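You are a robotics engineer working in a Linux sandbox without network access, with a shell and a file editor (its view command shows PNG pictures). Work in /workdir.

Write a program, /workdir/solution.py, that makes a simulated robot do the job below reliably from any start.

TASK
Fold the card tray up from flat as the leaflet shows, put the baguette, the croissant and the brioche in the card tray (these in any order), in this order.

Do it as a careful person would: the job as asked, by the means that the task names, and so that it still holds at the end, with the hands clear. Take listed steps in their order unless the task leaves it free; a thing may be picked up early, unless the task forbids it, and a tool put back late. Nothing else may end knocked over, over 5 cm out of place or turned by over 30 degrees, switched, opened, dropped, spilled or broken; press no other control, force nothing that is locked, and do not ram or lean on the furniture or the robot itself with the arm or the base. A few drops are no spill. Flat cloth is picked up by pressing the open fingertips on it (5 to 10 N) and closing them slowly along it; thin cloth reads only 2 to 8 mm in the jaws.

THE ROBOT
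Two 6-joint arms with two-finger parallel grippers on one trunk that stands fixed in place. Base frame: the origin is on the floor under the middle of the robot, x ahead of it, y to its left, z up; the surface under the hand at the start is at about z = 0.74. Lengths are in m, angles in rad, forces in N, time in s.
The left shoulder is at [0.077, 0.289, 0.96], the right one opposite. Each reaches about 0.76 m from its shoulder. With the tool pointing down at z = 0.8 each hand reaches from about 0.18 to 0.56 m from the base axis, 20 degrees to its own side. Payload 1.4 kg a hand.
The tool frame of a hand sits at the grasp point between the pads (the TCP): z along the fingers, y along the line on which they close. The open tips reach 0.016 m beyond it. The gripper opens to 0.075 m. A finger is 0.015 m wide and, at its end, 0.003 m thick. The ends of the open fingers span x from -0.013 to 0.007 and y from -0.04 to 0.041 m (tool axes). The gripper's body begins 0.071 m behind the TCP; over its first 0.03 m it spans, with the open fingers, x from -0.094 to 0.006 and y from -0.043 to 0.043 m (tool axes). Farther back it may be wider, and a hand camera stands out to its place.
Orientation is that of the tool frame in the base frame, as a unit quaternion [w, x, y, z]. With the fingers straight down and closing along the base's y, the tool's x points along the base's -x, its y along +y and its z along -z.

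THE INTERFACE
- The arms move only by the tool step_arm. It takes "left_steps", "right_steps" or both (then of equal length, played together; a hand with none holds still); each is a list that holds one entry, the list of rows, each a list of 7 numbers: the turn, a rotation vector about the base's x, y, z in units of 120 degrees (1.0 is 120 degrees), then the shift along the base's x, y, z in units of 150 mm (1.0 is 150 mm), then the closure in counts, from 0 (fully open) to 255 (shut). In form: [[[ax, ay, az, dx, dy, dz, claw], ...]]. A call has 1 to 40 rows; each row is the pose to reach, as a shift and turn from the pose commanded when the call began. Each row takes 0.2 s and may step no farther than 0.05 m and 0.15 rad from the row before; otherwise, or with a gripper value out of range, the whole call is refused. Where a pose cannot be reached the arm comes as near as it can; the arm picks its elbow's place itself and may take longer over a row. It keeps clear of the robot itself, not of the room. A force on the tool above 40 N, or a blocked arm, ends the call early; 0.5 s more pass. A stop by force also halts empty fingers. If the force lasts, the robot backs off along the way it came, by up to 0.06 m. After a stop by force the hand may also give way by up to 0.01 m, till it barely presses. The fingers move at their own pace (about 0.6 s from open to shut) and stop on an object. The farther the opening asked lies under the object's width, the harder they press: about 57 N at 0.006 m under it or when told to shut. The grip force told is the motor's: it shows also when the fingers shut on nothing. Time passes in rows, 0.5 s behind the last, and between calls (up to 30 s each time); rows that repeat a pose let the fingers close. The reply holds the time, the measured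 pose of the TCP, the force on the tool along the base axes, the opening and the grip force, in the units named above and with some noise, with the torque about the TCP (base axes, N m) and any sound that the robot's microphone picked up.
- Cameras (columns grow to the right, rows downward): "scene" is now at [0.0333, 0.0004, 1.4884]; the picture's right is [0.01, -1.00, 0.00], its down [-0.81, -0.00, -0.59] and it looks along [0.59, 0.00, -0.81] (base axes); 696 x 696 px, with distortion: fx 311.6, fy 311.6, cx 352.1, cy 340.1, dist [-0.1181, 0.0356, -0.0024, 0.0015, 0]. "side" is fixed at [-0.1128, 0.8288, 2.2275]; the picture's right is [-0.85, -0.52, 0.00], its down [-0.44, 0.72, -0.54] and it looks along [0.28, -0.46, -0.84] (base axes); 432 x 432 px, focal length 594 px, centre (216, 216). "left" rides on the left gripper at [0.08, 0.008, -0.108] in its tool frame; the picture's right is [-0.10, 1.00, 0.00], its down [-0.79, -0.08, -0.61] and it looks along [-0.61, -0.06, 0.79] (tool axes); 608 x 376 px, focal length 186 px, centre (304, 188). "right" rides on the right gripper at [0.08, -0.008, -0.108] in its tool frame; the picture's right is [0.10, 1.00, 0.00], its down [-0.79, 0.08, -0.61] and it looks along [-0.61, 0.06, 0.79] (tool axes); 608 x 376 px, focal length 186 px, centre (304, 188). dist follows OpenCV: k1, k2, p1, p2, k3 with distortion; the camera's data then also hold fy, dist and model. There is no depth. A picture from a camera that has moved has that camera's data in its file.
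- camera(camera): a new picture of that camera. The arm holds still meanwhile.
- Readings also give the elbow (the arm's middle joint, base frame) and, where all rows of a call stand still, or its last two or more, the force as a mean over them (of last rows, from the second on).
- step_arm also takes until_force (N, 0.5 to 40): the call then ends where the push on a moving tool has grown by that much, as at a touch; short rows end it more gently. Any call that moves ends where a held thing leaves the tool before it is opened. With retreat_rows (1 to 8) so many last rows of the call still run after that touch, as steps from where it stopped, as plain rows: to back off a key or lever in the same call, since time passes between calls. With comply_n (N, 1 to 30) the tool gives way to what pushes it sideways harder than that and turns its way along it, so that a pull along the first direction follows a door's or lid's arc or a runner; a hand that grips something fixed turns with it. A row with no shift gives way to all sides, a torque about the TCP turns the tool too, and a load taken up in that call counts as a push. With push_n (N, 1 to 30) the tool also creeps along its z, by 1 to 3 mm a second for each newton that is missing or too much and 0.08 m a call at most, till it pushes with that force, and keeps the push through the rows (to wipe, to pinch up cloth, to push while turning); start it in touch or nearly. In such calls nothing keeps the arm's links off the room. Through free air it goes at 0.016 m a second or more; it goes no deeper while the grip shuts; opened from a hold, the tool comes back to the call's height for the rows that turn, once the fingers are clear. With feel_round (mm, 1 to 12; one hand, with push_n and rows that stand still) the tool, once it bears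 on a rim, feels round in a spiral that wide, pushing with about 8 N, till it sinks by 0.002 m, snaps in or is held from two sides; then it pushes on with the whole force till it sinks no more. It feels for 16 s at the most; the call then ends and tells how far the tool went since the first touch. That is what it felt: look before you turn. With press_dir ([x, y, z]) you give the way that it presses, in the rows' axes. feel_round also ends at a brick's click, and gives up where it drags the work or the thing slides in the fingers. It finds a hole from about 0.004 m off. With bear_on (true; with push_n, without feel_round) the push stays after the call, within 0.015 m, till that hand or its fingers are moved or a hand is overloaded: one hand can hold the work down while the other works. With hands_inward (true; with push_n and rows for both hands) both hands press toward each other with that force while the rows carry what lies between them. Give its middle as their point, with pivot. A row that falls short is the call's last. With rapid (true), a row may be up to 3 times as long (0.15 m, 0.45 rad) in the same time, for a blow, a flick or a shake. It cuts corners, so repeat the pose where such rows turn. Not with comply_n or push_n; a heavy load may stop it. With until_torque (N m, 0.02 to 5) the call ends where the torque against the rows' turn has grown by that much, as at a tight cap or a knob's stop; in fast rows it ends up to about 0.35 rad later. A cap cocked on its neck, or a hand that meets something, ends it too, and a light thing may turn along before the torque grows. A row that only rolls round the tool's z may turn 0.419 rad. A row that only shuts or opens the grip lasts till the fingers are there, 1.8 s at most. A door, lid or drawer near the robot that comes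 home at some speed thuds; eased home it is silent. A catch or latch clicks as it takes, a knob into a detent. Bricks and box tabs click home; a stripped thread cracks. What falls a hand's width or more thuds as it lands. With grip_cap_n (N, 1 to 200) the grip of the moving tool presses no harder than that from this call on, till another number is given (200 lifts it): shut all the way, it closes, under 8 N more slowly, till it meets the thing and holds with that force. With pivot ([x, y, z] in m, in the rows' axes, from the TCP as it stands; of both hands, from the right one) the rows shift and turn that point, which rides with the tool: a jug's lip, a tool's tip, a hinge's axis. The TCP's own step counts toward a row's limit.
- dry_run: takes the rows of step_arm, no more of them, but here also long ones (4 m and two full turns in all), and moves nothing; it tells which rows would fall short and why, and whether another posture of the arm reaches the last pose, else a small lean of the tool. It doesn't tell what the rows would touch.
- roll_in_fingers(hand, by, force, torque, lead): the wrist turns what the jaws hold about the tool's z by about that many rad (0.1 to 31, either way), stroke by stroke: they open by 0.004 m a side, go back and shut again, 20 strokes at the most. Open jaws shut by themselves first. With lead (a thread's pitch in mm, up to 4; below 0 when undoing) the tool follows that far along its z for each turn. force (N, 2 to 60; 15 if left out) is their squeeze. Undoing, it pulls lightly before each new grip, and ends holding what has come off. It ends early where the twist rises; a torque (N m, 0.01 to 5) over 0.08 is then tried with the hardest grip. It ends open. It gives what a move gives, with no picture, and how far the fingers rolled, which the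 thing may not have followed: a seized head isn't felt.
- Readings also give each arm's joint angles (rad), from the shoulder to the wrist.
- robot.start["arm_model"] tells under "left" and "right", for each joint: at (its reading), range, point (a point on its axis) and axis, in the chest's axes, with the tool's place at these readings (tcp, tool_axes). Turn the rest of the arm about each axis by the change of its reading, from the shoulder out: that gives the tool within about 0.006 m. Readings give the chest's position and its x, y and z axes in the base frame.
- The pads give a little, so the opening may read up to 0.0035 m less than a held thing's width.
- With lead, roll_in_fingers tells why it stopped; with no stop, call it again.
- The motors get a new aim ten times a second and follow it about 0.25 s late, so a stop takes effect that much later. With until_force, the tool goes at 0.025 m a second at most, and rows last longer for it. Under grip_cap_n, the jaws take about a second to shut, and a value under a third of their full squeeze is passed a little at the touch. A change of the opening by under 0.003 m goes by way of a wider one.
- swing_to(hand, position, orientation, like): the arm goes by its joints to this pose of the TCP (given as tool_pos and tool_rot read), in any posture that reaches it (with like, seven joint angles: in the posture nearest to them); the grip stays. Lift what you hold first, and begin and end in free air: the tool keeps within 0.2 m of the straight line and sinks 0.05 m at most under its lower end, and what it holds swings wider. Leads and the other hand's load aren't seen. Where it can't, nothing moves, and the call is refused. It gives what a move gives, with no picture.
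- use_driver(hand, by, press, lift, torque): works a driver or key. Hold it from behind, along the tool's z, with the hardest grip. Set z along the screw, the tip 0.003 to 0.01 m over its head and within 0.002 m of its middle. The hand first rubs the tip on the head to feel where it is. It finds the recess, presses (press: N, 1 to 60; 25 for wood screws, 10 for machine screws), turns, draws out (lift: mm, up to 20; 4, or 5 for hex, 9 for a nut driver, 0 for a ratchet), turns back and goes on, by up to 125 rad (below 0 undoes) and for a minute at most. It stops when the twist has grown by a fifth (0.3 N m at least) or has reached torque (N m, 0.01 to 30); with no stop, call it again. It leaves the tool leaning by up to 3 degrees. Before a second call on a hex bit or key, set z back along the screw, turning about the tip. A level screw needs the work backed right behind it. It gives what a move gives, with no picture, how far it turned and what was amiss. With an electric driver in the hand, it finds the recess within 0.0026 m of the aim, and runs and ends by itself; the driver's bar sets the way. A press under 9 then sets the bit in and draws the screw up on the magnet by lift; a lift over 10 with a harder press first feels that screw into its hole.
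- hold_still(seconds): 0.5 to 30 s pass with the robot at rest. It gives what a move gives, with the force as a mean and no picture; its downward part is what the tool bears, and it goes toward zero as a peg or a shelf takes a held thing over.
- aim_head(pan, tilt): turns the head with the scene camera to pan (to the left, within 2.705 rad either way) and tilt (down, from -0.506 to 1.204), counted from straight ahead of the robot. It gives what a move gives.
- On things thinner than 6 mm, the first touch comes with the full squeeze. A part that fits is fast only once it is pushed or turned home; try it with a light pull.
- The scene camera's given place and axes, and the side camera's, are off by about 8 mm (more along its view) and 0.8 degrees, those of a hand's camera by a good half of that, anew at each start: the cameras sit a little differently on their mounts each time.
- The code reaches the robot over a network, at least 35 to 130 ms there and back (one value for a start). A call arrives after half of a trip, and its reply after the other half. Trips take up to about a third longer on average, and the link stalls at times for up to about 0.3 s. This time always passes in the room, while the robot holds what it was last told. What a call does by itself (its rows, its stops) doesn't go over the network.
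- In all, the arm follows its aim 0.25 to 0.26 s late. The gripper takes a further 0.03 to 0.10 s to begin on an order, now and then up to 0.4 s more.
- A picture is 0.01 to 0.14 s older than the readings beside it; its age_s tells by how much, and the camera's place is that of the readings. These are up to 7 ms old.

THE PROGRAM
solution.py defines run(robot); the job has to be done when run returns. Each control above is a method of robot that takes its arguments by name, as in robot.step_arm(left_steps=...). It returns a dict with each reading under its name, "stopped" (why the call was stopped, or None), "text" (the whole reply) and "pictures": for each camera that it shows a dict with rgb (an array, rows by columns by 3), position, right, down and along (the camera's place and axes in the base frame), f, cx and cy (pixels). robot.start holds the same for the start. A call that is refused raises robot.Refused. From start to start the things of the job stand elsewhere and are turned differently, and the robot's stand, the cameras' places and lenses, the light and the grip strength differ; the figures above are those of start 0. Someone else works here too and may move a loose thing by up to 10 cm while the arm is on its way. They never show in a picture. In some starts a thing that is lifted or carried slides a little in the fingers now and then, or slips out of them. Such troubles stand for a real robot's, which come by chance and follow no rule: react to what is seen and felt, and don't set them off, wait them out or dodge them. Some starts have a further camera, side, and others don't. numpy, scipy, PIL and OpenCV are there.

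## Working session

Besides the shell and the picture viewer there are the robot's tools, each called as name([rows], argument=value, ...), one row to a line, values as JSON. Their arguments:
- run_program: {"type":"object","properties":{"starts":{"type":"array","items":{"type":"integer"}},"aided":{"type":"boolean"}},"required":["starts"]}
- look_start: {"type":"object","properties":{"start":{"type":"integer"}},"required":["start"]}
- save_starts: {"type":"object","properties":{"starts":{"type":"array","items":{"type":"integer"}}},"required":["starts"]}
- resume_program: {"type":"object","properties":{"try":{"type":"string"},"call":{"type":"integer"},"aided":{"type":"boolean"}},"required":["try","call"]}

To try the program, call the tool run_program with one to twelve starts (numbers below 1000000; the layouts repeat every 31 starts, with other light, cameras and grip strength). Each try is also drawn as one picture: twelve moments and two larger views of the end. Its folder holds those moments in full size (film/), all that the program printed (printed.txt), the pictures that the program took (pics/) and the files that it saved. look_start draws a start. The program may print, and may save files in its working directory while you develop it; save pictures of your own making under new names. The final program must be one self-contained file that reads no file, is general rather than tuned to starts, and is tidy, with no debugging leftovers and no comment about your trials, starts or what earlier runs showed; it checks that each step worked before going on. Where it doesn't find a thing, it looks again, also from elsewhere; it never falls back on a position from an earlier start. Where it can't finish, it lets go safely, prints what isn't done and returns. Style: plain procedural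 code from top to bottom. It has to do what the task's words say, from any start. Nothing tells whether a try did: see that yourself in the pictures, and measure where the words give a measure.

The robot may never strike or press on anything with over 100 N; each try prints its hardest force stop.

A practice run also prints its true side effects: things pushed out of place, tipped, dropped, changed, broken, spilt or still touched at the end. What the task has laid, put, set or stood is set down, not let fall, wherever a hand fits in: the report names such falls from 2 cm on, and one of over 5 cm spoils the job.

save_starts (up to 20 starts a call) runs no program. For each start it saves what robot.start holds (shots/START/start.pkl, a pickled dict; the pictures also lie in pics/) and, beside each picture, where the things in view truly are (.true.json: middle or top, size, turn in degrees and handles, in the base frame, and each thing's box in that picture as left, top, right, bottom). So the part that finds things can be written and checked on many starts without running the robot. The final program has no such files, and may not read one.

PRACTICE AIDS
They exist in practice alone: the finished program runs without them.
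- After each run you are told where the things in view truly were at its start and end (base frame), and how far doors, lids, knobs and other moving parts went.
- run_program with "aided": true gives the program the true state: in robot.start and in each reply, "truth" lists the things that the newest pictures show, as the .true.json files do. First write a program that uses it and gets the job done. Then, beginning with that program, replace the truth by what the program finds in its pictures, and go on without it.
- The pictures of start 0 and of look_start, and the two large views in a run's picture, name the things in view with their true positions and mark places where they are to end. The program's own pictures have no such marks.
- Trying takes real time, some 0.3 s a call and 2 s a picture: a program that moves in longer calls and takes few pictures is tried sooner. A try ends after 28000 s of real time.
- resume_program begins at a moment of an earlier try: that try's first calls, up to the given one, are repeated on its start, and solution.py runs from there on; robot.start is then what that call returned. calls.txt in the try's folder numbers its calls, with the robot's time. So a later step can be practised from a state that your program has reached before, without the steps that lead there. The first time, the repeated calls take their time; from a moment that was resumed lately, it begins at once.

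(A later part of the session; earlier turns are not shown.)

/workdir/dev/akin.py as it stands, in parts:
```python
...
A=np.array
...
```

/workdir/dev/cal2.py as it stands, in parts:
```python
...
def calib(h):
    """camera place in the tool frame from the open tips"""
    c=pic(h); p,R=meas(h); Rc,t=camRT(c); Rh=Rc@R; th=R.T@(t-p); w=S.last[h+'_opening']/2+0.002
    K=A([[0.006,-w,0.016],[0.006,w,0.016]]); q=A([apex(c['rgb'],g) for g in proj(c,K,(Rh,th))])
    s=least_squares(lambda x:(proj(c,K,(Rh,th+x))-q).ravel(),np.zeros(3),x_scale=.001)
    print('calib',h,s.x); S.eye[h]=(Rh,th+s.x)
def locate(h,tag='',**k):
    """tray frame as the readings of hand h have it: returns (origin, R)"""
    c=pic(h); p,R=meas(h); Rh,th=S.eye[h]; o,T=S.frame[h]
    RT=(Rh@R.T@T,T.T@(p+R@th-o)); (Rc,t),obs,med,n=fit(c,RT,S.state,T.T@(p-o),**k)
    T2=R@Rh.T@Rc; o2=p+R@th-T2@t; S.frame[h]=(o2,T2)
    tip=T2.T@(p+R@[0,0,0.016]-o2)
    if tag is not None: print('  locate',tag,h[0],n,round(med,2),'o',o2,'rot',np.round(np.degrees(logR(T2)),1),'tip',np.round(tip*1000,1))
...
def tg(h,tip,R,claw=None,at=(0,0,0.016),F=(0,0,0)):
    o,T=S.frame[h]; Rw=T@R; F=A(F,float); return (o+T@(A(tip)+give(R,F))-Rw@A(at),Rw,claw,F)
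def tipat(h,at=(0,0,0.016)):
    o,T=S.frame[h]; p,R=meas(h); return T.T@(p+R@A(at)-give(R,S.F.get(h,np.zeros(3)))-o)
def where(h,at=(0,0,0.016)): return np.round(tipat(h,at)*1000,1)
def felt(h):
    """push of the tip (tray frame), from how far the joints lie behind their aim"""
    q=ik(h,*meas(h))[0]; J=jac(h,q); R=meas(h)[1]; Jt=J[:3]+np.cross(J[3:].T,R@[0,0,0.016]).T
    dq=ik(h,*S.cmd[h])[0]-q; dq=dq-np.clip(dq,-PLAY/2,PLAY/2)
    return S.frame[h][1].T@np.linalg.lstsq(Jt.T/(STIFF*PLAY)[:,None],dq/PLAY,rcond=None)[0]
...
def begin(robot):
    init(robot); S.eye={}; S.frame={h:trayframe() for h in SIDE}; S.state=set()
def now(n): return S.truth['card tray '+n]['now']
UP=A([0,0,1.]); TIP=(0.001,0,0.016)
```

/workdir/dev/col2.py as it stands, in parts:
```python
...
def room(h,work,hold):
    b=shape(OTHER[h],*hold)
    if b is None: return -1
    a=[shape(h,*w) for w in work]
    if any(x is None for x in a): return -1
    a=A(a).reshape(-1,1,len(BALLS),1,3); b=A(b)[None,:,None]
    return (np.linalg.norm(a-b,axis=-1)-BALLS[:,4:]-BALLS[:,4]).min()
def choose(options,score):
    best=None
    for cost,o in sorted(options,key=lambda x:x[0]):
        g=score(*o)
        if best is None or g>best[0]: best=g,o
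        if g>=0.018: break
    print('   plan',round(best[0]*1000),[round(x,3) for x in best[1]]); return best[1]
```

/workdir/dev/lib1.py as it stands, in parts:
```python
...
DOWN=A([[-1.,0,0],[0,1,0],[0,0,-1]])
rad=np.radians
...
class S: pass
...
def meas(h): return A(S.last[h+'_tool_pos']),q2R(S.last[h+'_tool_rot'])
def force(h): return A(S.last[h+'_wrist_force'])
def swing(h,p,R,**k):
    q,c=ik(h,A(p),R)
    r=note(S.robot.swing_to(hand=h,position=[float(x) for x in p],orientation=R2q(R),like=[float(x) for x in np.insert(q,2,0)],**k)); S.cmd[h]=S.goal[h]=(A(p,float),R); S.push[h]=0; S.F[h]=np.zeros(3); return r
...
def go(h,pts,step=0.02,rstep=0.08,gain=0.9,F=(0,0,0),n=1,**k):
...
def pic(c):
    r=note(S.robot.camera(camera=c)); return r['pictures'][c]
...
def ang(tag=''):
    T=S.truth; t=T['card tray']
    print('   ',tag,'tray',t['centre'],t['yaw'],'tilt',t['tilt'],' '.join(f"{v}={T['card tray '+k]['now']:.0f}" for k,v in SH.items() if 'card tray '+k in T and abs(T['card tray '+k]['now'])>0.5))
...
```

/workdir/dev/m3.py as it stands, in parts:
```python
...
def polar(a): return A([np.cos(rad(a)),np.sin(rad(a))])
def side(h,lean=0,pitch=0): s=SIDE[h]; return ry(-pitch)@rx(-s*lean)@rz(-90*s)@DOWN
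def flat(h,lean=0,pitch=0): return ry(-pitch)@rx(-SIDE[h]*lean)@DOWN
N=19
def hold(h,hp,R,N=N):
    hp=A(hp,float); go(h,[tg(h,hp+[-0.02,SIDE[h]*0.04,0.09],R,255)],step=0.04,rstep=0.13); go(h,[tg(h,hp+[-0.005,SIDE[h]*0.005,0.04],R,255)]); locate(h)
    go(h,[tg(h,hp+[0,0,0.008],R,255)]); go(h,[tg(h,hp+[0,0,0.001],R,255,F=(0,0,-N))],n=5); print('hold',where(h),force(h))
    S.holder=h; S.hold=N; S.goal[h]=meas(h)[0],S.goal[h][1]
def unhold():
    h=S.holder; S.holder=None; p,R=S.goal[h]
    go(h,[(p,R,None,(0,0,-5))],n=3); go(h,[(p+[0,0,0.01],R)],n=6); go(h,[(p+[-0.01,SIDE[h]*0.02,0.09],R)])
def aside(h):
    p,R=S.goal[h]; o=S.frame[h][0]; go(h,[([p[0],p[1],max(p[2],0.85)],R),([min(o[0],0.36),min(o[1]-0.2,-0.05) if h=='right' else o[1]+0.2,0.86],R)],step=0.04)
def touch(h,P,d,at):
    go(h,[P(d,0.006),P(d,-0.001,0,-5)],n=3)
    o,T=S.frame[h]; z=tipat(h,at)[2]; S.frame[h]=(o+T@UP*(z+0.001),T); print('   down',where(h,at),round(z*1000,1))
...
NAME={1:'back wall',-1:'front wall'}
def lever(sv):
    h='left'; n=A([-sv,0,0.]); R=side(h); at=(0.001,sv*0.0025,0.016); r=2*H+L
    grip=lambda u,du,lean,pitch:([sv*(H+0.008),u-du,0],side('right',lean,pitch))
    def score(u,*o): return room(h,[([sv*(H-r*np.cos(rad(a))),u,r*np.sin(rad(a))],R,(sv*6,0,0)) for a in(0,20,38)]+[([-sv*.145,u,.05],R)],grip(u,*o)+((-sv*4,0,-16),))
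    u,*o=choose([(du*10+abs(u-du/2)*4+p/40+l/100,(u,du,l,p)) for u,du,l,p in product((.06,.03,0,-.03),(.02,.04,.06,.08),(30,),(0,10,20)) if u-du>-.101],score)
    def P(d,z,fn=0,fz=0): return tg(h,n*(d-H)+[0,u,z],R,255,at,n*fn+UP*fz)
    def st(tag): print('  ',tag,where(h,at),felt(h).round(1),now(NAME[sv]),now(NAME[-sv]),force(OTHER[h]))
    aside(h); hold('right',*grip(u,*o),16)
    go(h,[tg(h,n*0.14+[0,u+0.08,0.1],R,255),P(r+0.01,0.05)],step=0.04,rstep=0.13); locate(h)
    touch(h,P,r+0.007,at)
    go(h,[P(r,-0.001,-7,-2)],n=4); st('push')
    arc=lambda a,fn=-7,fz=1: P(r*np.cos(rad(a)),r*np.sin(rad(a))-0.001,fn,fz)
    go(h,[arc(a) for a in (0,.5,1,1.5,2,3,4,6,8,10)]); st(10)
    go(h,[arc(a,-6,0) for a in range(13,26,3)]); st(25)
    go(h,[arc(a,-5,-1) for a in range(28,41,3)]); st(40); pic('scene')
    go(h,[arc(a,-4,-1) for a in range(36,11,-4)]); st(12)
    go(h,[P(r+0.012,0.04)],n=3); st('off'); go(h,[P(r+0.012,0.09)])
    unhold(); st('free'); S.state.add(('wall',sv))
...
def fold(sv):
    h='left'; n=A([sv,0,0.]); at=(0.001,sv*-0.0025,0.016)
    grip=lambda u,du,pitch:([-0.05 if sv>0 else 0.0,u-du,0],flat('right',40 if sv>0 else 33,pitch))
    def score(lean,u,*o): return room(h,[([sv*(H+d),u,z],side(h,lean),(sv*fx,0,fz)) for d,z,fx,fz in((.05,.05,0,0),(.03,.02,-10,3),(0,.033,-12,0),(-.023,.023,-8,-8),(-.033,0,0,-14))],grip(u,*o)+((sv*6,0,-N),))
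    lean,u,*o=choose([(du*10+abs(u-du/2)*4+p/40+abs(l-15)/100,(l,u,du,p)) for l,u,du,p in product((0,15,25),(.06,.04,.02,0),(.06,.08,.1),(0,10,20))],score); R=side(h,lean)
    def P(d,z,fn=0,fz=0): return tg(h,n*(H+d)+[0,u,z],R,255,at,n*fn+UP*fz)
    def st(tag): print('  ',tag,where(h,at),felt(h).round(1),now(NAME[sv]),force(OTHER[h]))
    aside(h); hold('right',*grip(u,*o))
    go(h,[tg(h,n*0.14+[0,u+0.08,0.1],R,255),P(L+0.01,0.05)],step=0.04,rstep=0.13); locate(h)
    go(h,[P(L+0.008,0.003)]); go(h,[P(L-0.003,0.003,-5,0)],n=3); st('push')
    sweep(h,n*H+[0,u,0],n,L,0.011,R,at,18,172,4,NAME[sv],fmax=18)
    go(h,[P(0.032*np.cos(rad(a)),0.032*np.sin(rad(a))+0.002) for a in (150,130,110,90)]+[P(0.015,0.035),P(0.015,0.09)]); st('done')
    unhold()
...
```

View /workdir/start0/pics/000_scene.png

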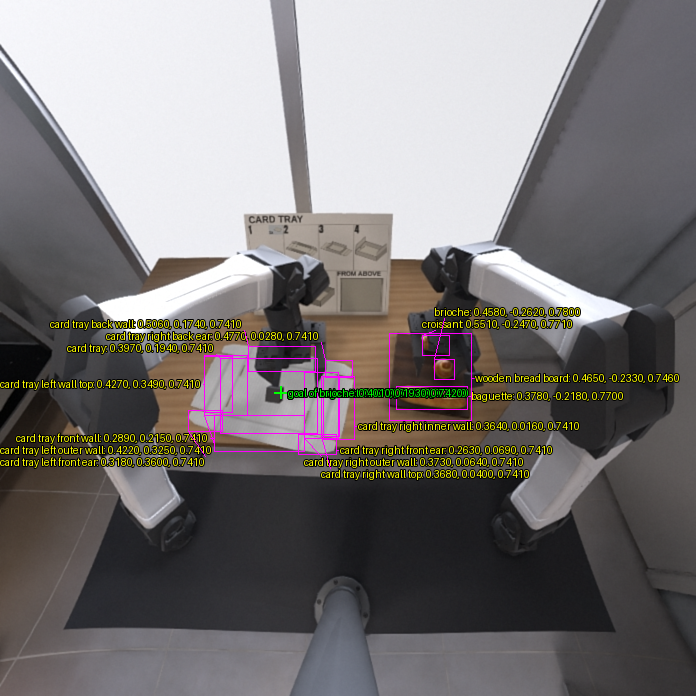

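```bash
cd /workdir; for r in 029 031 032 033 034; do echo == $r; tail -n 25 runs/${r}_start20/printed.txt | cut -c1-260; done; cat dev/e18.py; cat last.sh; cat dev/mont.py
```

```text
== 029
calib left [ 0.0009  0.0008 -0.0036]
calib right [-0.0155  0.0091  0.017 ]
  locate  l 119 0.08 o [0.3874 0.1304 0.7427] rot [ 0.2 -0.1  9.8] tip [-144.1   16.9   77.6]
  locate  r 111 0.09 o [0.3851 0.1437 0.7278] rot [-0.9 -1.9 11.3] tip [ 92.3 -33.1  36.5]
  NOTE right hand out of reach, approached as far as the arm can: row 2 (row 2: the arm would meet the other arm; short by 0.004 m and 0.017 rad)
  NOTE right hand out of reach, approached as far as the arm can: row 3 (row 3: the arm would meet the other arm; short by 0.027 m and 0.052 rad)
hold [ 95.5 -14.4  23. ] [3.3 3.2 9.1]
  locate  l 84 0.1 o [0.3854 0.1309 0.7428] rot [ 0.5 -0.2 10.2] tip [-144.1   23.7   29.5]
   down [-143.9   23.8   -1. ] -0.1
   push [-133.3   24.6   -1.4] [ 5.5 -0.3 -1.2] 0.1 0.1 0 [6.9 5.2 4.2]
  NOTE left hand out of reach, approached as far as the arm can: row 6 (row 6: the arm would meet the other arm; short by 0.005 m and 0.0 rad)
   10 [-132.3   24.1    8.9] [ 2.9 -0.7 27.3] 2.3 2.2 2 [7.1 5.1 4.2]
  NOTE left hand out of reach, approached as far as the arm can: row 1 (row 1: the arm would meet the other arm; short by 0.007 m and 0.017 rad)
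   25 [-131.1   23.7   11.8] [-1.7  1.5 67.6] 2.9 2.3 3 [-0.4 -0.2  4.7]
  NOTE left hand out of reach, approached as far as the arm can: row 1 (row 1: the arm would meet the other arm; short by 0.006 m and 0.017 rad)
   40 [-130.1   23.1   14.1] [-3.5  5.7 90.8] 3.5 2.3 3 [2.8 2.2 3.8]
  STOP stopped in row 7 (left hand): the force on the tool passed its limit at 54 N (the readings are from after the stop); the commanded pose is now the measured one
== 031
calib left [-0.0013 -0.0009  0.0003]
  locate  l 197 0.08 o [0.3927 0.1229 0.736 ] rot [ 0.9 -0.  10.1] tip [-30.9  33.1 104.5]
calib right [ 0.0063 -0.0018 -0.0079]
  locate  r 221 0.08 o [0.3869 0.1223 0.7411] rot [-0.1 -0.3 12.2] tip [-31.7 -56.1 101.7]
   plan 25 [0.03, 0.06, 38, 0]
  !! out of reach right [0.4894 0.1038 0.7942] [ 0.6514  1.4489  0.2413  1.1289  0.9826 -1.0358] 1.009652872156436
  locate  r 168 0.06 o [0.395  0.1225 0.7395] rot [ 0.2 -2.  11.6] tip [ 83.6 -29.9  41. ]
hold [ 90.3 -29.7   8.2] [-3.7 -3.3 24.5]
  locate  l 90 0.09 o [0.3854 0.1282 0.7386] rot [ 0.3 -0.1  9.9] tip [-139.2   19.6   46.2]
   down [-145.2   35.9   -1. ] 3.4
  STOP stopped in row 4 (right hand): the arm was blocked (hand on something outside); the commanded pose is now the measured one
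== 032
  STOP stopped in row 3 (right hand): the arm was blocked (hand on something outside); the commanded pose is now the measured one
20 [  7. 164.  87.  55. 137. -16.] 143 0.328 [ 0.3 -2.6 25. ] [ 84.2 -29.4   2.7]
  STOP stopped in row 1 (right hand): the arm was blocked (hand on something outside); the commanded pose is now the measured one
24 [  2. 184.  78.  30.  84. -17.] 136 0.299 [-1.5 -2.1 27.8] [ 81.4 -80.5  -2.3]
33 [  -1.  178.   68.  126.  370. -104.] 161 0.496 [-3.1 -2.7 34. ] [-54.9 -41.9  -5.3]
33 [ -72.  156.   33. -315.  241.   -9.] 117 0.282 [-16.6  -3.   31.2] [-46.5 -62.    3.2]
== 033
calib left [ 0.0012  0.0007 -0.004 ]
  locate  l 159 0.1 o [0.3889 0.1214 0.7416] rot [ 0.9 -0.1 10.1] tip [-0.5  2.4 56.3]
calib right [ 0.0058 -0.0015 -0.0078]
  locate  r 157 0.09 o [0.3913 0.1217 0.7422] rot [ 0.1 -0.3 12.2] tip [ -4.2 -18.5  62.2]
   plan 17 [0.06, 0.08, 30, 10]
  locate  r 150 0.07 o [0.3949 0.1199 0.7393] rot [-0.9 -1.8 11.8] tip [ 89.2 -24.1  41.8]
hold [ 94.4 -24.2   2.6] [-4.7 -3.7 21. ]
  locate  l 116 0.07 o [0.3878 0.132  0.7424] rot [ 0.4 -0.1  9.9] tip [-147.6   46.9   48.2]
   down [-144.1   62.6   -1. ] -1.6
  STOP stopped in row 4 (right hand): the arm was blocked (hand on something outside); the commanded pose is now the measured one
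== 034
None [-5.1, -4.9, 15.4] [0.724, 1.297, 0.0, 0.789, 0.4, 1.204, -1.03]
t: 28.8
left_tool_pos: [0.2481, 0.1698, 0.7575]
left_tool_rot: [-0.004, 0.646, 0.763, 0.013]
left_wrist_force: [-0.5, 0.2, 0.7]
left_mean force: [-0.56, -0.3, 0.31]
left_wrist_torque: [-0.01, 0.04, 0.01]
left_opening: 0.0
left_gripper_force: 36.7
left_joint angles: [0.742, 0.389, 0.0, 2.388, 0.374, 1.595, -0.661]
left_elbow: [0.1491, 0.219, 1.204]
right_tool_pos: [0.5289, 0.1472, 0.7567]
right_tool_rot: [-0.34, 0.753, -0.55, -0.122]
right_wrist_force: [-5.1, -4.9, 15.4]
right_mean force: [-5.9, -5.85, 14.98]
right_wrist_torque: [-0.04, 0.02, 0.0]
right_opening: 0.0
right_gripper_force: 36.4
right_joint angles: [0.724, 1.297, 0.0, 0.789, 0.4, 1.204, -1.03]
right_elbow: [0.2649, -0.1179, 1.0312]
right joints allow a turn about the tool's z of: [0.698, -0.873]
chest position: [-0.0004, -0.0, 0.9599]
chest axes: [[1.0, 0.0, 0.0003], [0.0, 1.0, 0.0002], [-0.0003, -0.0002, 1.0]]
head pan, tilt: [-0.094, 1.044]
stops so far: 1
def run(robot):
    print(robot.start['text'])
    init(robot)
    print(ik('right',*meas('right')),meas('right'))
    for k in range(3):
        r=robot.step_arm(right_steps=[[[0,0,0,0,0,-0.1*(k+1),255]]*3]); print(r['stopped'],r['right_wrist_force'],r['right_joint angles'])
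    print(r['text'])
#!/bin/sh
ls -d /workdir/runs/* | tail -${1:-1}
import sys,glob,cv2,numpy as np
# usage: mont.py run cam first count x0 y0 w h scale cols
run=sys.argv[1]; run=sorted(glob.glob('/workdir/runs/*'))[-1] if run=='-' else glob.glob(f'/workdir/runs/{run}*')[0]
cam=sys.argv[2]; a,n,x0,y0,w,h=map(int,sys.argv[3:9]); sc=float(sys.argv[9]); cols=int(sys.argv[10])
fs=sorted(glob.glob(f'{run}/pics/*_{cam}.png'),key=lambda f:int(f.split('/')[-1].split('_')[0]))[a:]; fs=fs[:n]; ims=[]
for f in fs:
    im=cv2.resize(cv2.imread(f)[y0:y0+h,x0:x0+w],None,fx=sc,fy=sc,interpolation=cv2.INTER_CUBIC); cv2.putText(im,f.split('/')[-1][:-4],(3,14),0,.5,(0,0,255),1); ims.append(im)
while len(ims)%cols: ims.append(ims[0]*0)
cv2.imwrite('/workdir/v/a.png',np.vstack([np.hstack(ims[i:i+cols]) for i in range(0,len(ims),cols)]))
```

```bash
cd /workdir; python3 - <<'E'
s=open('dev/m3.py').read()
s=s.replace('''def hold(h,hp,R,N=N):''','''def hold(h,hp,R,N=N,fx=0,fy=0):''')
s=s.replace('''go(h,[tg(h,hp+[0,0,0.001],R,255,F=(0,0,-N))],n=5); print('hold',where(h),force(h))
    S.holder=h; S.hold=N; S.goal[h]=meas(h)[0],S.goal[h][1]''','''go(h,[tg(h,hp+[0,0,0.001],R,255,F=(0,0,-N))],n=5)
    go(h,[(meas(h)[0],S.goal[h][1],None,(fx,fy,-N))],n=2,gain=0); print('hold',where(h),force(h))
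    S.held=h; S.goal[h]=meas(h)[0],S.goal[h][1]''')
s=s.replace("h=S.holder; S.holder=None; p,R=S.goal[h]","h=S.held; p,R=meas(h)[0],S.goal[h][1]")
s=s.replace("[sv*(H+0.008),u-du,0]","[sv*(H+0.002),u-du,0]")
s=s.replace("hold('right',*grip(u,*o),16)","hold('right',*grip(u,*o),14,-sv*2)")
s=s.replace("P(r,-0.001,-7,-2)","P(r,-0.001,-5.5,-2)").replace("arc=lambda a,fn=-7","arc=lambda a,fn=-5.5").replace("arc(a,-6,0)","arc(a,-5,0)").replace("arc(a,-5,-1)","arc(a,-4,-1)")
s=s.replace("hold('right',*grip(u,*o))","hold('right',*grip(u,*o),N,sv*5)")
open('dev/m3.py','w').write(s)
E
./mk.sh dev/akin.py dev/lib1.py dev/vis0.py dev/vis2.py dev/cal2.py dev/col2.py dev/m3.py
```

```text
(no output)
```

run_program(starts=[20], aided=true)

```text
start 20: the program ran to its end; ended at 141 s after 109 calls; force stops 0; side effects: none; picture: runs/035_start20/film.png
truly, at the start (base frame, m): card tray middle [0.389, 0.123, 0.741], turned -83.0 degrees; baguette middle [0.581, -0.311, 0.77], turned 173.0 degrees; card tray inside top [0.393, 0.123, 0.742], turned -83.0 degrees; croissant middle [0.407, -0.291, 0.771], turned 173.0 degrees; brioche middle [0.499, -0.271, 0.78], turned 173.0 degrees; card tray front wall middle [0.279, 0.109, 0.741], turned to 0.0 degrees (shut 90.0, open 0.0); card tray right front ear middle [0.3, -0.038, 0.741], turned to 0.0 degrees (shut 90.0, open 0.0); wooden bread board middle [0.494, -0.301, 0.746], turned 173.0 degrees; card tray right outer wall middle [0.406, -0.009, 0.741], turned to 0.0 degrees (shut 90.0, open 0.0); card tray right wall top middle [0.409, -0.033, 0.741], turned to 0.0 degrees (shut 90.0, open 0.0); card tray right inner wall middle [0.412, -0.057, 0.741], turned to 0.0 degrees (shut 90.0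, open 0.0); card tray left front ear middle [0.262, 0.256, 0.741], turned to 0.0 degrees (shut 90.0, open 0.0); card tray left outer wall middle [0.372, 0.255, 0.741], turned to 0.0 degrees (shut 90.0, open 0.0); card tray left wall top middle [0.369, 0.279, 0.741], turned to 0.0 degrees (shut 90.0, open 0.0); card tray back wall middle [0.499, 0.137, 0.741], turned to 0.0 degrees (shut 90.0, open 0.0); card tray right back ear middle [0.516, -0.01, 0.741], turned to 0.0 degrees (shut 90.0, open 0.0)
truly, at the end (base frame, m): card tray middle [0.388, 0.119, 0.741], turned -84.0 degrees; baguette middle [0.581, -0.311, 0.77], turned 173.0 degrees; card tray inside top [0.392, 0.119, 0.742], turned -84.0 degrees; croissant middle [0.407, -0.291, 0.771], turned 173.0 degrees; brioche middle [0.499, -0.271, 0.78], turned 173.0 degrees; card tray right front ear middle [0.306, -0.039, 0.759], turned to 0.1 degrees (shut 90.0, open 0.0); card tray left inner wall middle [0.369, 0.299, 0.741], turned to -0.0 degrees (shut 90.0, open 0.0); card tray right inner wall middle [0.408, -0.061, 0.741], turned to -0.0 degrees (shut 90.0, open 0.0); card tray left wall top middle [0.371, 0.275, 0.741], turned to -0.0 degrees (shut 90.0, open 0.0); card tray right wall top middle [0.405, -0.038, 0.741], turned to -0.0 degrees (shut 90.0, open 0.0); card tray left outer wall middle [0.374, 0.251, 0.741], turned to 0.2 degrees (shut 90.0, open 0.0); card tray right outer wall middle [0.403, -0.013, 0.741], turned to 0.3 degrees (shut 90.0, open 0.0); card tray left front ear middle [0.273, 0.255, 0.758], turned to 0.0 degrees (shut 90.0, open 0.0); card tray left back ear middle [0.487, 0.267, 0.764], turned to -44.2 degrees (shut 90.0, open 0.0); card tray right back ear middle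 [0.517, -0.005, 0.764], turned to -44.2 degrees (shut 90.0, open 0.0); card tray front wall middle [0.289, 0.108, 0.76], turned to 58.3 degrees (shut 90.0, open 0.0)
truly, parts that move: card tray front wall turns from 90 (shut) to 0 (open) degrees: 0 at the start, -0.1 to 88.3 on the way, 58.3 at the end; card tray right front ear turns from 90 (shut) to 0 (open) degrees: 0 at the start, -0.1 to 0.1 on the way, 0.1 at the end; card tray right outer wall turns from 90 (shut) to 0 (open) degrees: 0 at the start, 0 to 0.7 on the way, 0.3 at the end; card tray right wall top turns from 90 (shut) to 0 (open) degrees: 0 at the start, 0 to 0 on the way, -0 at the end; card tray right inner wall turns from 90 (shut) to 0 (open) degrees: 0 at the start, 0 to 0 on the way, -0 at the end; card tray left front ear turns from 90 (shut) to 0 (open) degrees: 0 at the start, -0.2 to 0.1 on the way, 0 at the end; card tray left outer wall turns from 90 (shut) to 0 (open) degrees: 0 at the start, 0 to 0.6 on the way, 0.2 at the end; card tray left wall top turns from 90 (shut) to 0 (open) degrees: 0 at the start, 0 to 0 on the way, -0 at the end
 15.2]
   12 [125.9  -1.3  42.9] [-2.1 -0.2 -2.4] 11.4 1.6 [-1.3 -0.3 15.7]
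   off [145.7  -3.4  44.3] [ 0.2  0.4 -1.5] 11.3 1.4 [-1.5 -1.  15.2]
  !! out of reach left [0.5344 0.1409 0.8468] [ 0.3984  1.3231  0.2413  1.5815  1.5715 -1.0123] 1.0219792003606798
   free [139.    5.2  80.6] [-2.2  0.8  5.9] 11.2 1.3 [-0.4  0.6 -2.3]
     tray [0.39, 0.122, 0.741] -84.0 tilt 0 F=11 B=1 Ro=1
   plan 18 [25, 0.04, 0.06, 0]
  !! out of reach left [0.5344 0.1409 0.85  ] [ 0.3984  1.3172  0.2413  1.5875  1.5715 -1.0123] 1.0281863090472716
  locate  r 79 0.22 o [0.3901 0.128  0.742 ] rot [ 0.3 -2.1 10.7] tip [-54.5 -21.5  42.6]
hold [-53.4 -22.9   1.2] [-1.4 -0.9 17.4]
  locate  l 32 0.23 o [0.3884 0.1167 0.7421] rot [-0.1  1.2  9.3] tip [144.5  41.1  52.6]
   push [132.5  38.6   2.1] [-4.3  0.3 -0.8] 1.3 [-2.3 -1.8 17.3]
   32 f=4.0 -> 24 (9) d,z=43,8 F=[-7.6  3.5]
   38 f=5.7 -> 28 (14) d,z=42,12 F=[-10.1   4.8]
   42 f=7.5 -> 35 (21) d,z=40,17 F=[-11.6   3.4]
   49 f=9.0 -> 40 (27) d,z=38,21 F=[-11.6   2.6]
   54 f=10.8 -> 49 (39) d,z=33,28 F=[-12.9   3.1]
   63 f=11.7 -> 60 (52) d,z=26,34 F=[-12.3   1.4]
   74 f=12.5 -> 78 (74) d,z=12,42 F=[-10.8  -2.1]
   92 f=11.7 -> 147 (147) d,z=-37,26 F=[-5.6 -1.4]
   161 f=9.7 -> 158 (156) d,z=-41,18 F=[  0.2 -17.2]
   172 f=10.2 -> 166 (164) d,z=-44,13 F=[  1.4 -17.9]
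   178 f=11.4 -> 167 (165) d,z=-44,12 F=[  2.7 -20.6]
   178 f=13.4 -> 168 (165) d,z=-44,12 F=[  2.7 -22.5]
   178 f=15.4 -> 168 (166) d,z=-44,11 F=[  2.6 -24.6]
   178 f=17.4 -> 169 (166) d,z=-46,11 F=[  2.4 -26. ]
   done [105.8  37.3  89.1] [-1.1  1.2  3. ] 96.0 [-1.5 -1.2 17.1]
   plan 21 [15, 0.06, 0.1, 0]
  locate  r 100 0.16 o [0.3883 0.1214 0.7398] rot [ 0.2 -1.7 11.4] tip [ -2.9 -39.2  42.6]
hold [ -6.  -39.8   0.2] [ 2.6  0.2 21.5]
  locate  l 45 0.19 o [0.3876 0.1296 0.7374] rot [0.1 0.9 9.6] tip [-148.9   50.8   53.5]
   push [-129.7   59.4    4.7] [ 4.6 -0.7 -3.7] 10.7 [ 3.1 -0.5 20.2]
   32 f=4.0 -> 34 (24) d,z=38,14 F=[-4.9  2.4]
   48 f=3.6 -> 45 (35) d,z=34,22 F=[-4.1  3.2]
   59 f=4.3 -> 52 (43) d,z=30,27 F=[-5.   2.9]
   66 f=5.6 -> 56 (48) d,z=27,30 F=[-6.7 -1.2]
   70 f=7.5 -> 61 (53) d,z=24,32 F=[-8.7 -2.6]
   75 f=9.4 -> 73 (68) d,z=15,38 F=[-10.9  -8.6]
   87 f=9.8 -> 131 (88) d,z=-37,45 F=[-2.6 -1.5]
   145 f=7.8 -> 159 (59) d,z=-48,20 F=[-0.2 -0.5]
   173 f=5.8 -> 176 (59) d,z=-35,4 F=[-0.1 -3.8]
   done [-97.1  58.5  91.7] [-1.   1.   2.9] 58.3 [ 1.5 -0.7 19.7]
     tray [0.388, 0.119, 0.741] -84.0 tilt 0 F=58 B=96 RBe=-44 LBe=-44
```

```bash
cd /workdir; head -n 45 runs/035_start20/printed.txt | cut -c1-200
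```

```text
calib left [ 0.0013  0.0009 -0.004 ]
  locate  l 158 0.09 o [0.3886 0.1216 0.7416] rot [ 0.9 -0.1 10.1] tip [-0.4  2.8 55.8]
calib right [ 0.0059 -0.0016 -0.0077]
  locate  r 155 0.1 o [0.3913 0.1213 0.7419] rot [ 0.  -0.2 12.2] tip [ -3.3 -17.6  59.2]
   plan 22 [0, 0.08, 30, 0]
  locate  r 174 0.06 o [0.3895 0.1194 0.7394] rot [-0.1 -1.5 12.2] tip [ 88.  -84.   43.5]
hold [ 88.4 -80.9   3.5] [ 4.2  2.5 15.6]
  locate  l 83 0.09 o [0.3853 0.1301 0.7428] rot [ 0.2 -0.1 10. ] tip [-144.9  -11.5   46.7]
   down [-143.7    3.8   -1. ] -1.1
   push [-128.3    5.1   -1. ] [ 4.1 -0.1 -0.9] 0.1 -0.1 [ 2.7  0.3 14.5]
   10 [-108.    -8.1   44.2] [0.4 0.1 1.6] 0.1 0.9 [ 2.8  0.7 14.1]
   25 [-90.9  -7.6  95.5] [-0.1  0.1  1.9] 0.1 0.9 [ 2.8  0.8 15. ]
   40 [-63.2  -5.2 142.8] [ 0.   0.6 -0.4] 0.1 0.9 [ 2.7  1.  15.5]
   12 [-113.2   -1.7   44.7] [ 0.1 -0.6 -0.4] 0.1 0.9 [ 3.   0.3 14.5]
   off [-144.7   -0.4   37.5] [-0.4 -0.4  2. ] 0.1 0.9 [ 2.2  0.1 14.2]
   free [-145.5    0.9   90.7] [ 0.  -0.2  2.1] 0.1 0.9 [-0.1  1.1 -1.8]
   plan 25 [0, 0.02, 30, 0]
  locate  r 59 0.13 o [0.3909 0.1319 0.7439] rot [-0.3 -1.2 10.9] tip [-99.8 -41.5  33.8]
hold [-89.5 -25.1   4.6] [-1.5 -0.2 16.1]
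  locate  l 82 0.1 o [0.3885 0.1187 0.7395] rot [0.2 0.2 9.2] tip [141.    8.8  54. ]
   down [136.5  -0.3  -1. ] 0.8
   push [133.1  -1.3  -0. ] [-5.1 -0.8  0.2] 0.1 0.1 [-1.1 -0.2 15.4]
   10 [128.2  -0.5  32.7] [-5.6  0.3  5.3] 8.1 1.4 [-0.9 -1.3 15.1]
   25 [112.1   0.9  88.6] [-5.4  0.4  2.7] 23.1 2.8 [-1.1  0.8 13.7]
   40 [ 81.4   2.7 138.7] [-4.9 -0.7  0.8] 38.5 2.8 [-1.8  0.2 15.2]
   12 [125.9  -1.3  42.9] [-2.1 -0.2 -2.4] 11.4 1.6 [-1.3 -0.3 15.7]
   off [145.7  -3.4  44.3] [ 0.2  0.4 -1.5] 11.3 1.4 [-1.5 -1.  15.2]
  !! out of reach left [0.5344 0.1409 0.8468] [ 0.3984  1.3231  0.2413  1.5815  1.5715 -1.0123] 1.0219792003606798
   free [139.    5.2  80.6] [-2.2  0.8  5.9] 11.2 1.3 [-0.4  0.6 -2.3]
     tray [0.39, 0.122, 0.741] -84.0 tilt 0 F=11 B=1 Ro=1
   plan 18 [25, 0.04, 0.06, 0]
  !! out of reach left [0.5344 0.1409 0.85  ] [ 0.3984  1.3172  0.2413  1.5875  1.5715 -1.0123] 1.0281863090472716
  locate  r 79 0.22 o [0.3901 0.128  0.742 ] rot [ 0.3 -2.1 10.7] tip [-54.5 -21.5  42.6]
hold [-53.4 -22.9   1.2] [-1.4 -0.9 17.4]
  locate  l 32 0.23 o [0.3884 0.1167 0.7421] rot [-0.1  1.2  9.3] tip [144.5  41.1  52.6]
   push [132.5  38.6   2.1] [-4.3  0.3 -0.8] 1.3 [-2.3 -1.8 17.3]
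   32 f=4.0 -> 24 (9) d,z=43,8 F=[-7.6  3.5]
   38 f=5.7 -> 28 (14) d,z=42,12 F=[-10.1   4.8]
   42 f=7.5 -> 35 (21) d,z=40,17 F=[-11.6   3.4]
   49 f=9.0 -> 40 (27) d,z=38,21 F=[-11.6   2.6]
   54 f=10.8 -> 49 (39) d,z=33,28 F=[-12.9   3.1]
   63 f=11.7 -> 60 (52) d,z=26,34 F=[-12.3   1.4]
   74 f=12.5 -> 78 (74) d,z=12,42 F=[-10.8  -2.1]
   92 f=11.7 -> 147 (147) d,z=-37,26 F=[-5.6 -1.4]
   161 f=9.7 -> 158 (156) d,z=-41,18 F=[  0.2 -17.2]
```

View /workdir/runs/035_start20/film.png

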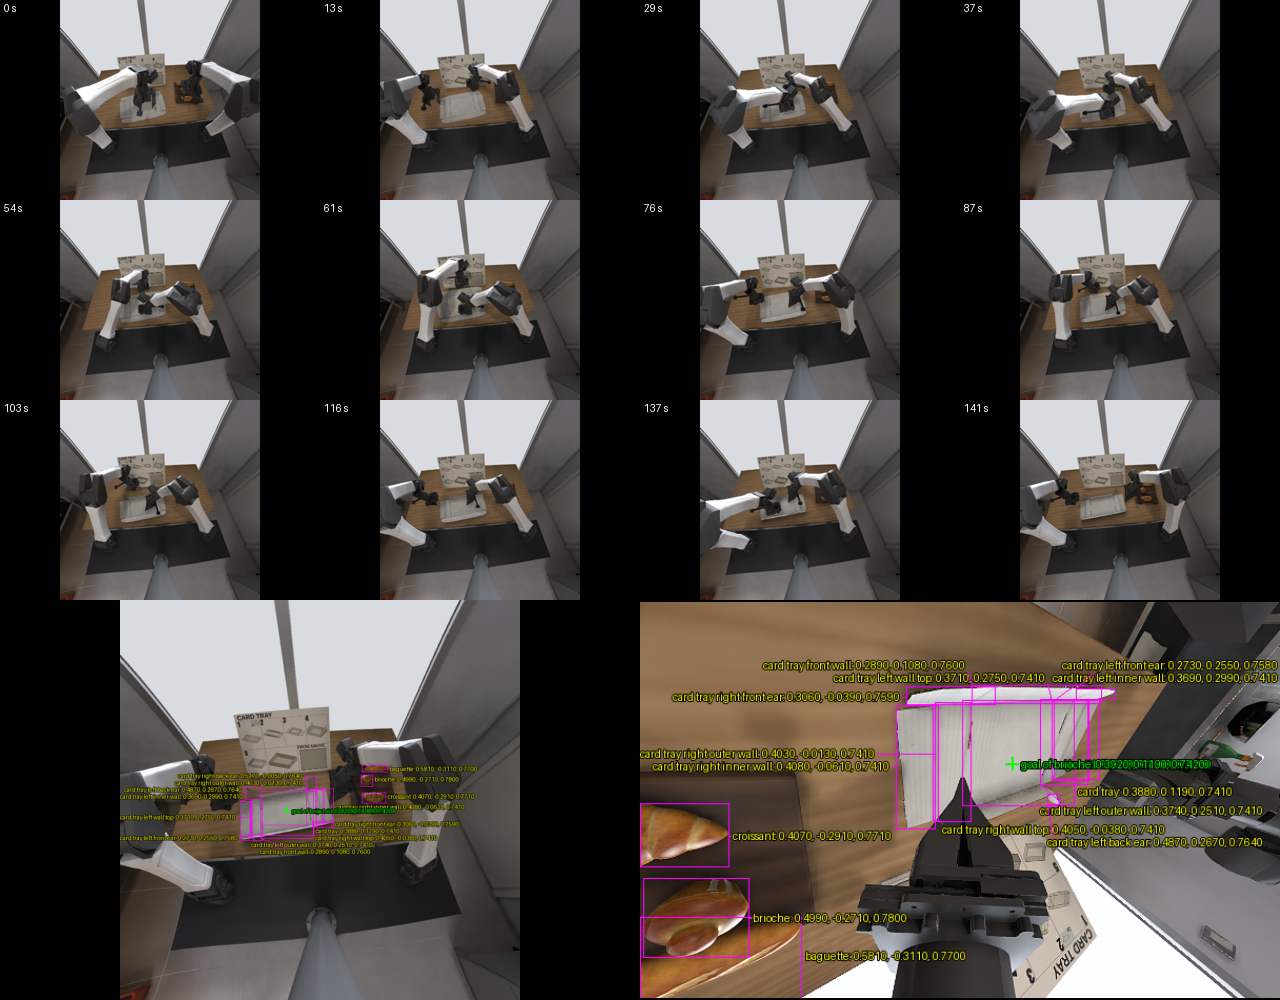

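```bash
cd /workdir; python3 - <<'E'
s=open('dev/m3.py').read()
a=s.index('def lever(sv)'); 
s=s[:a]+'''
def wall(sv):
    h='left'; n=A([sv,0,0.]); at=(0.001,sv*-0.0025,0.016)
    grip=lambda u,du,pitch:([-0.04 if sv>0 else 0.0,u-du,0],flat('right',40 if sv>0 else 33,pitch))
    def score(lean,u,*o): return room(h,[([sv*(H+d),u,z],side(h,lean),(sv*fx,0,fz)) for d,z,fx,fz in((.05,.05,0,0),(.04,.01,-11,4),(0,.033,-10,0),(-.023,.023,-7,-7),(-.033,0,0,-14))],grip(u,*o)+((sv*5,0,-N),))
    lean,u,*o=choose([(du*10+abs(u-du/2)*4+p/40+abs(l-20)/100,(l,u,du,p)) for l,u,du,p in product((10,20,25),(.06,.04,.02,0),(.06,.08,.1),(0,10,20))],score); R=side(h,lean)
    def P(d,z,fn=0,fz=0): return tg(h,n*(H+d)+[0,u,z],R,255,at,n*fn+UP*fz)
    def dz(): p=tipat(h,at); return sv*p[0]-H,p[2]
    def st(tag): F=felt(h); print('  ',tag,np.round(A(dz())*1000,1),A([sv*F[0],F[2]]).round(1),now(NAME[sv]),now(NAME[-sv]),S.truth['card tray']['tilt'])
    def edge(a,fn,fz,e=0.001): return P(L*np.cos(rad(a)),L*np.sin(rad(a))-e,fn,fz)
    def face(a,ft,fr,r=0.032): p=r*polar(a)+0.002*polar(a-90); f=ft*polar(a+90)-fr*polar(a); return P(*p,*f)
    aside(h); hold('right',*grip(u,*o),N,sv*5)
    go(h,[tg(h,n*0.14+[0,u+0.08,0.1],R,255),P(L+0.01,0.05)],step=0.04,rstep=0.13); locate(h)
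    for k in range(4):
        touch(h,P,L+0.008,at)
        go(h,[P(L,-0.001,-5,-2)],n=3); st('push')
        go(h,[edge(*x) for x in((0,-6.5,0),(2,-7.5,1.5),(5,-9,3),(9,-10.5,4.5),(14,-11,4.5),(20,-11,3.5),(27,-10.5,2.5))]); st(27)
        if dz()[0]>0.025: break
        go(h,[P(dz()[0],0.035),P(L+0.01,0.035)]); st('failed')
    go(h,[edge(*x) for x in((35,-9.5,2),(45,-8.5,1),(55,-8,0),(65,-7.5,-1))]); st(65)
    go(h,[edge(*x) for x in((50,-4,0),(35,-1.5,0))]+[P(L+0.008,0.02)]); st('back')
    S.state.add(('wall',sv)); a=now(NAME[sv])
    go(h,[P(L+0.008,max(0.003,L*np.sin(rad(a))-0.012))],n=2); st('low')
    go(h,[edge(a,0,0,0.012)]+[edge(b,-np.interp(b,[a,a+25],[1,7]),np.interp(b,[a,a+25,90],[0,2,-1]),0.012) for b in np.linspace(a+6,80,7)]); st(80)
    go(h,[face(b,f,3) for b,f in((90,8),(100,8.5),(110,9),(120,9))]); st(120)
    go(h,[face(b,f,3) for b,f in((130,9),(140,10),(150,11),(158,12))]); st(158)
    go(h,[face(b,f,0) for b,f in((150,6),(130,4),(110,2),(90,0))]+[P(0.012,0.035),P(0.012,0.08)]); st('done')
    unhold(); ang()
def run(robot):
    try: main(robot)
    except Stop: pass
def main(robot):
    begin(robot)
    swing('right',[0.3,-0.25,0.92],DOWN)
    h='left'; swing(h,*tg(h,[-0.0,0.0,0.06],DOWN)[:2]); go(h,[(None,None,0)]*2); calib(h); locate(h); aside(h)
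    h='right'; swing(h,*tg(h,[-0.0,-0.02,0.06],flat(h,15))[:2]); go(h,[(None,None,0)]*2); calib(h); locate(h)
    wall(1); wall(-1); aside('left'); aside('right'); pic('scene'); ang()
'''
open('dev/m4.py','w').write(s)
E
echo './mk.sh dev/akin.py dev/lib1.py dev/vis0.py dev/vis2.py dev/cal2.py dev/col2.py "$@"' > b.sh; chmod +x b.sh; ./b.sh dev/m4.py
```

```text
(no output)
```

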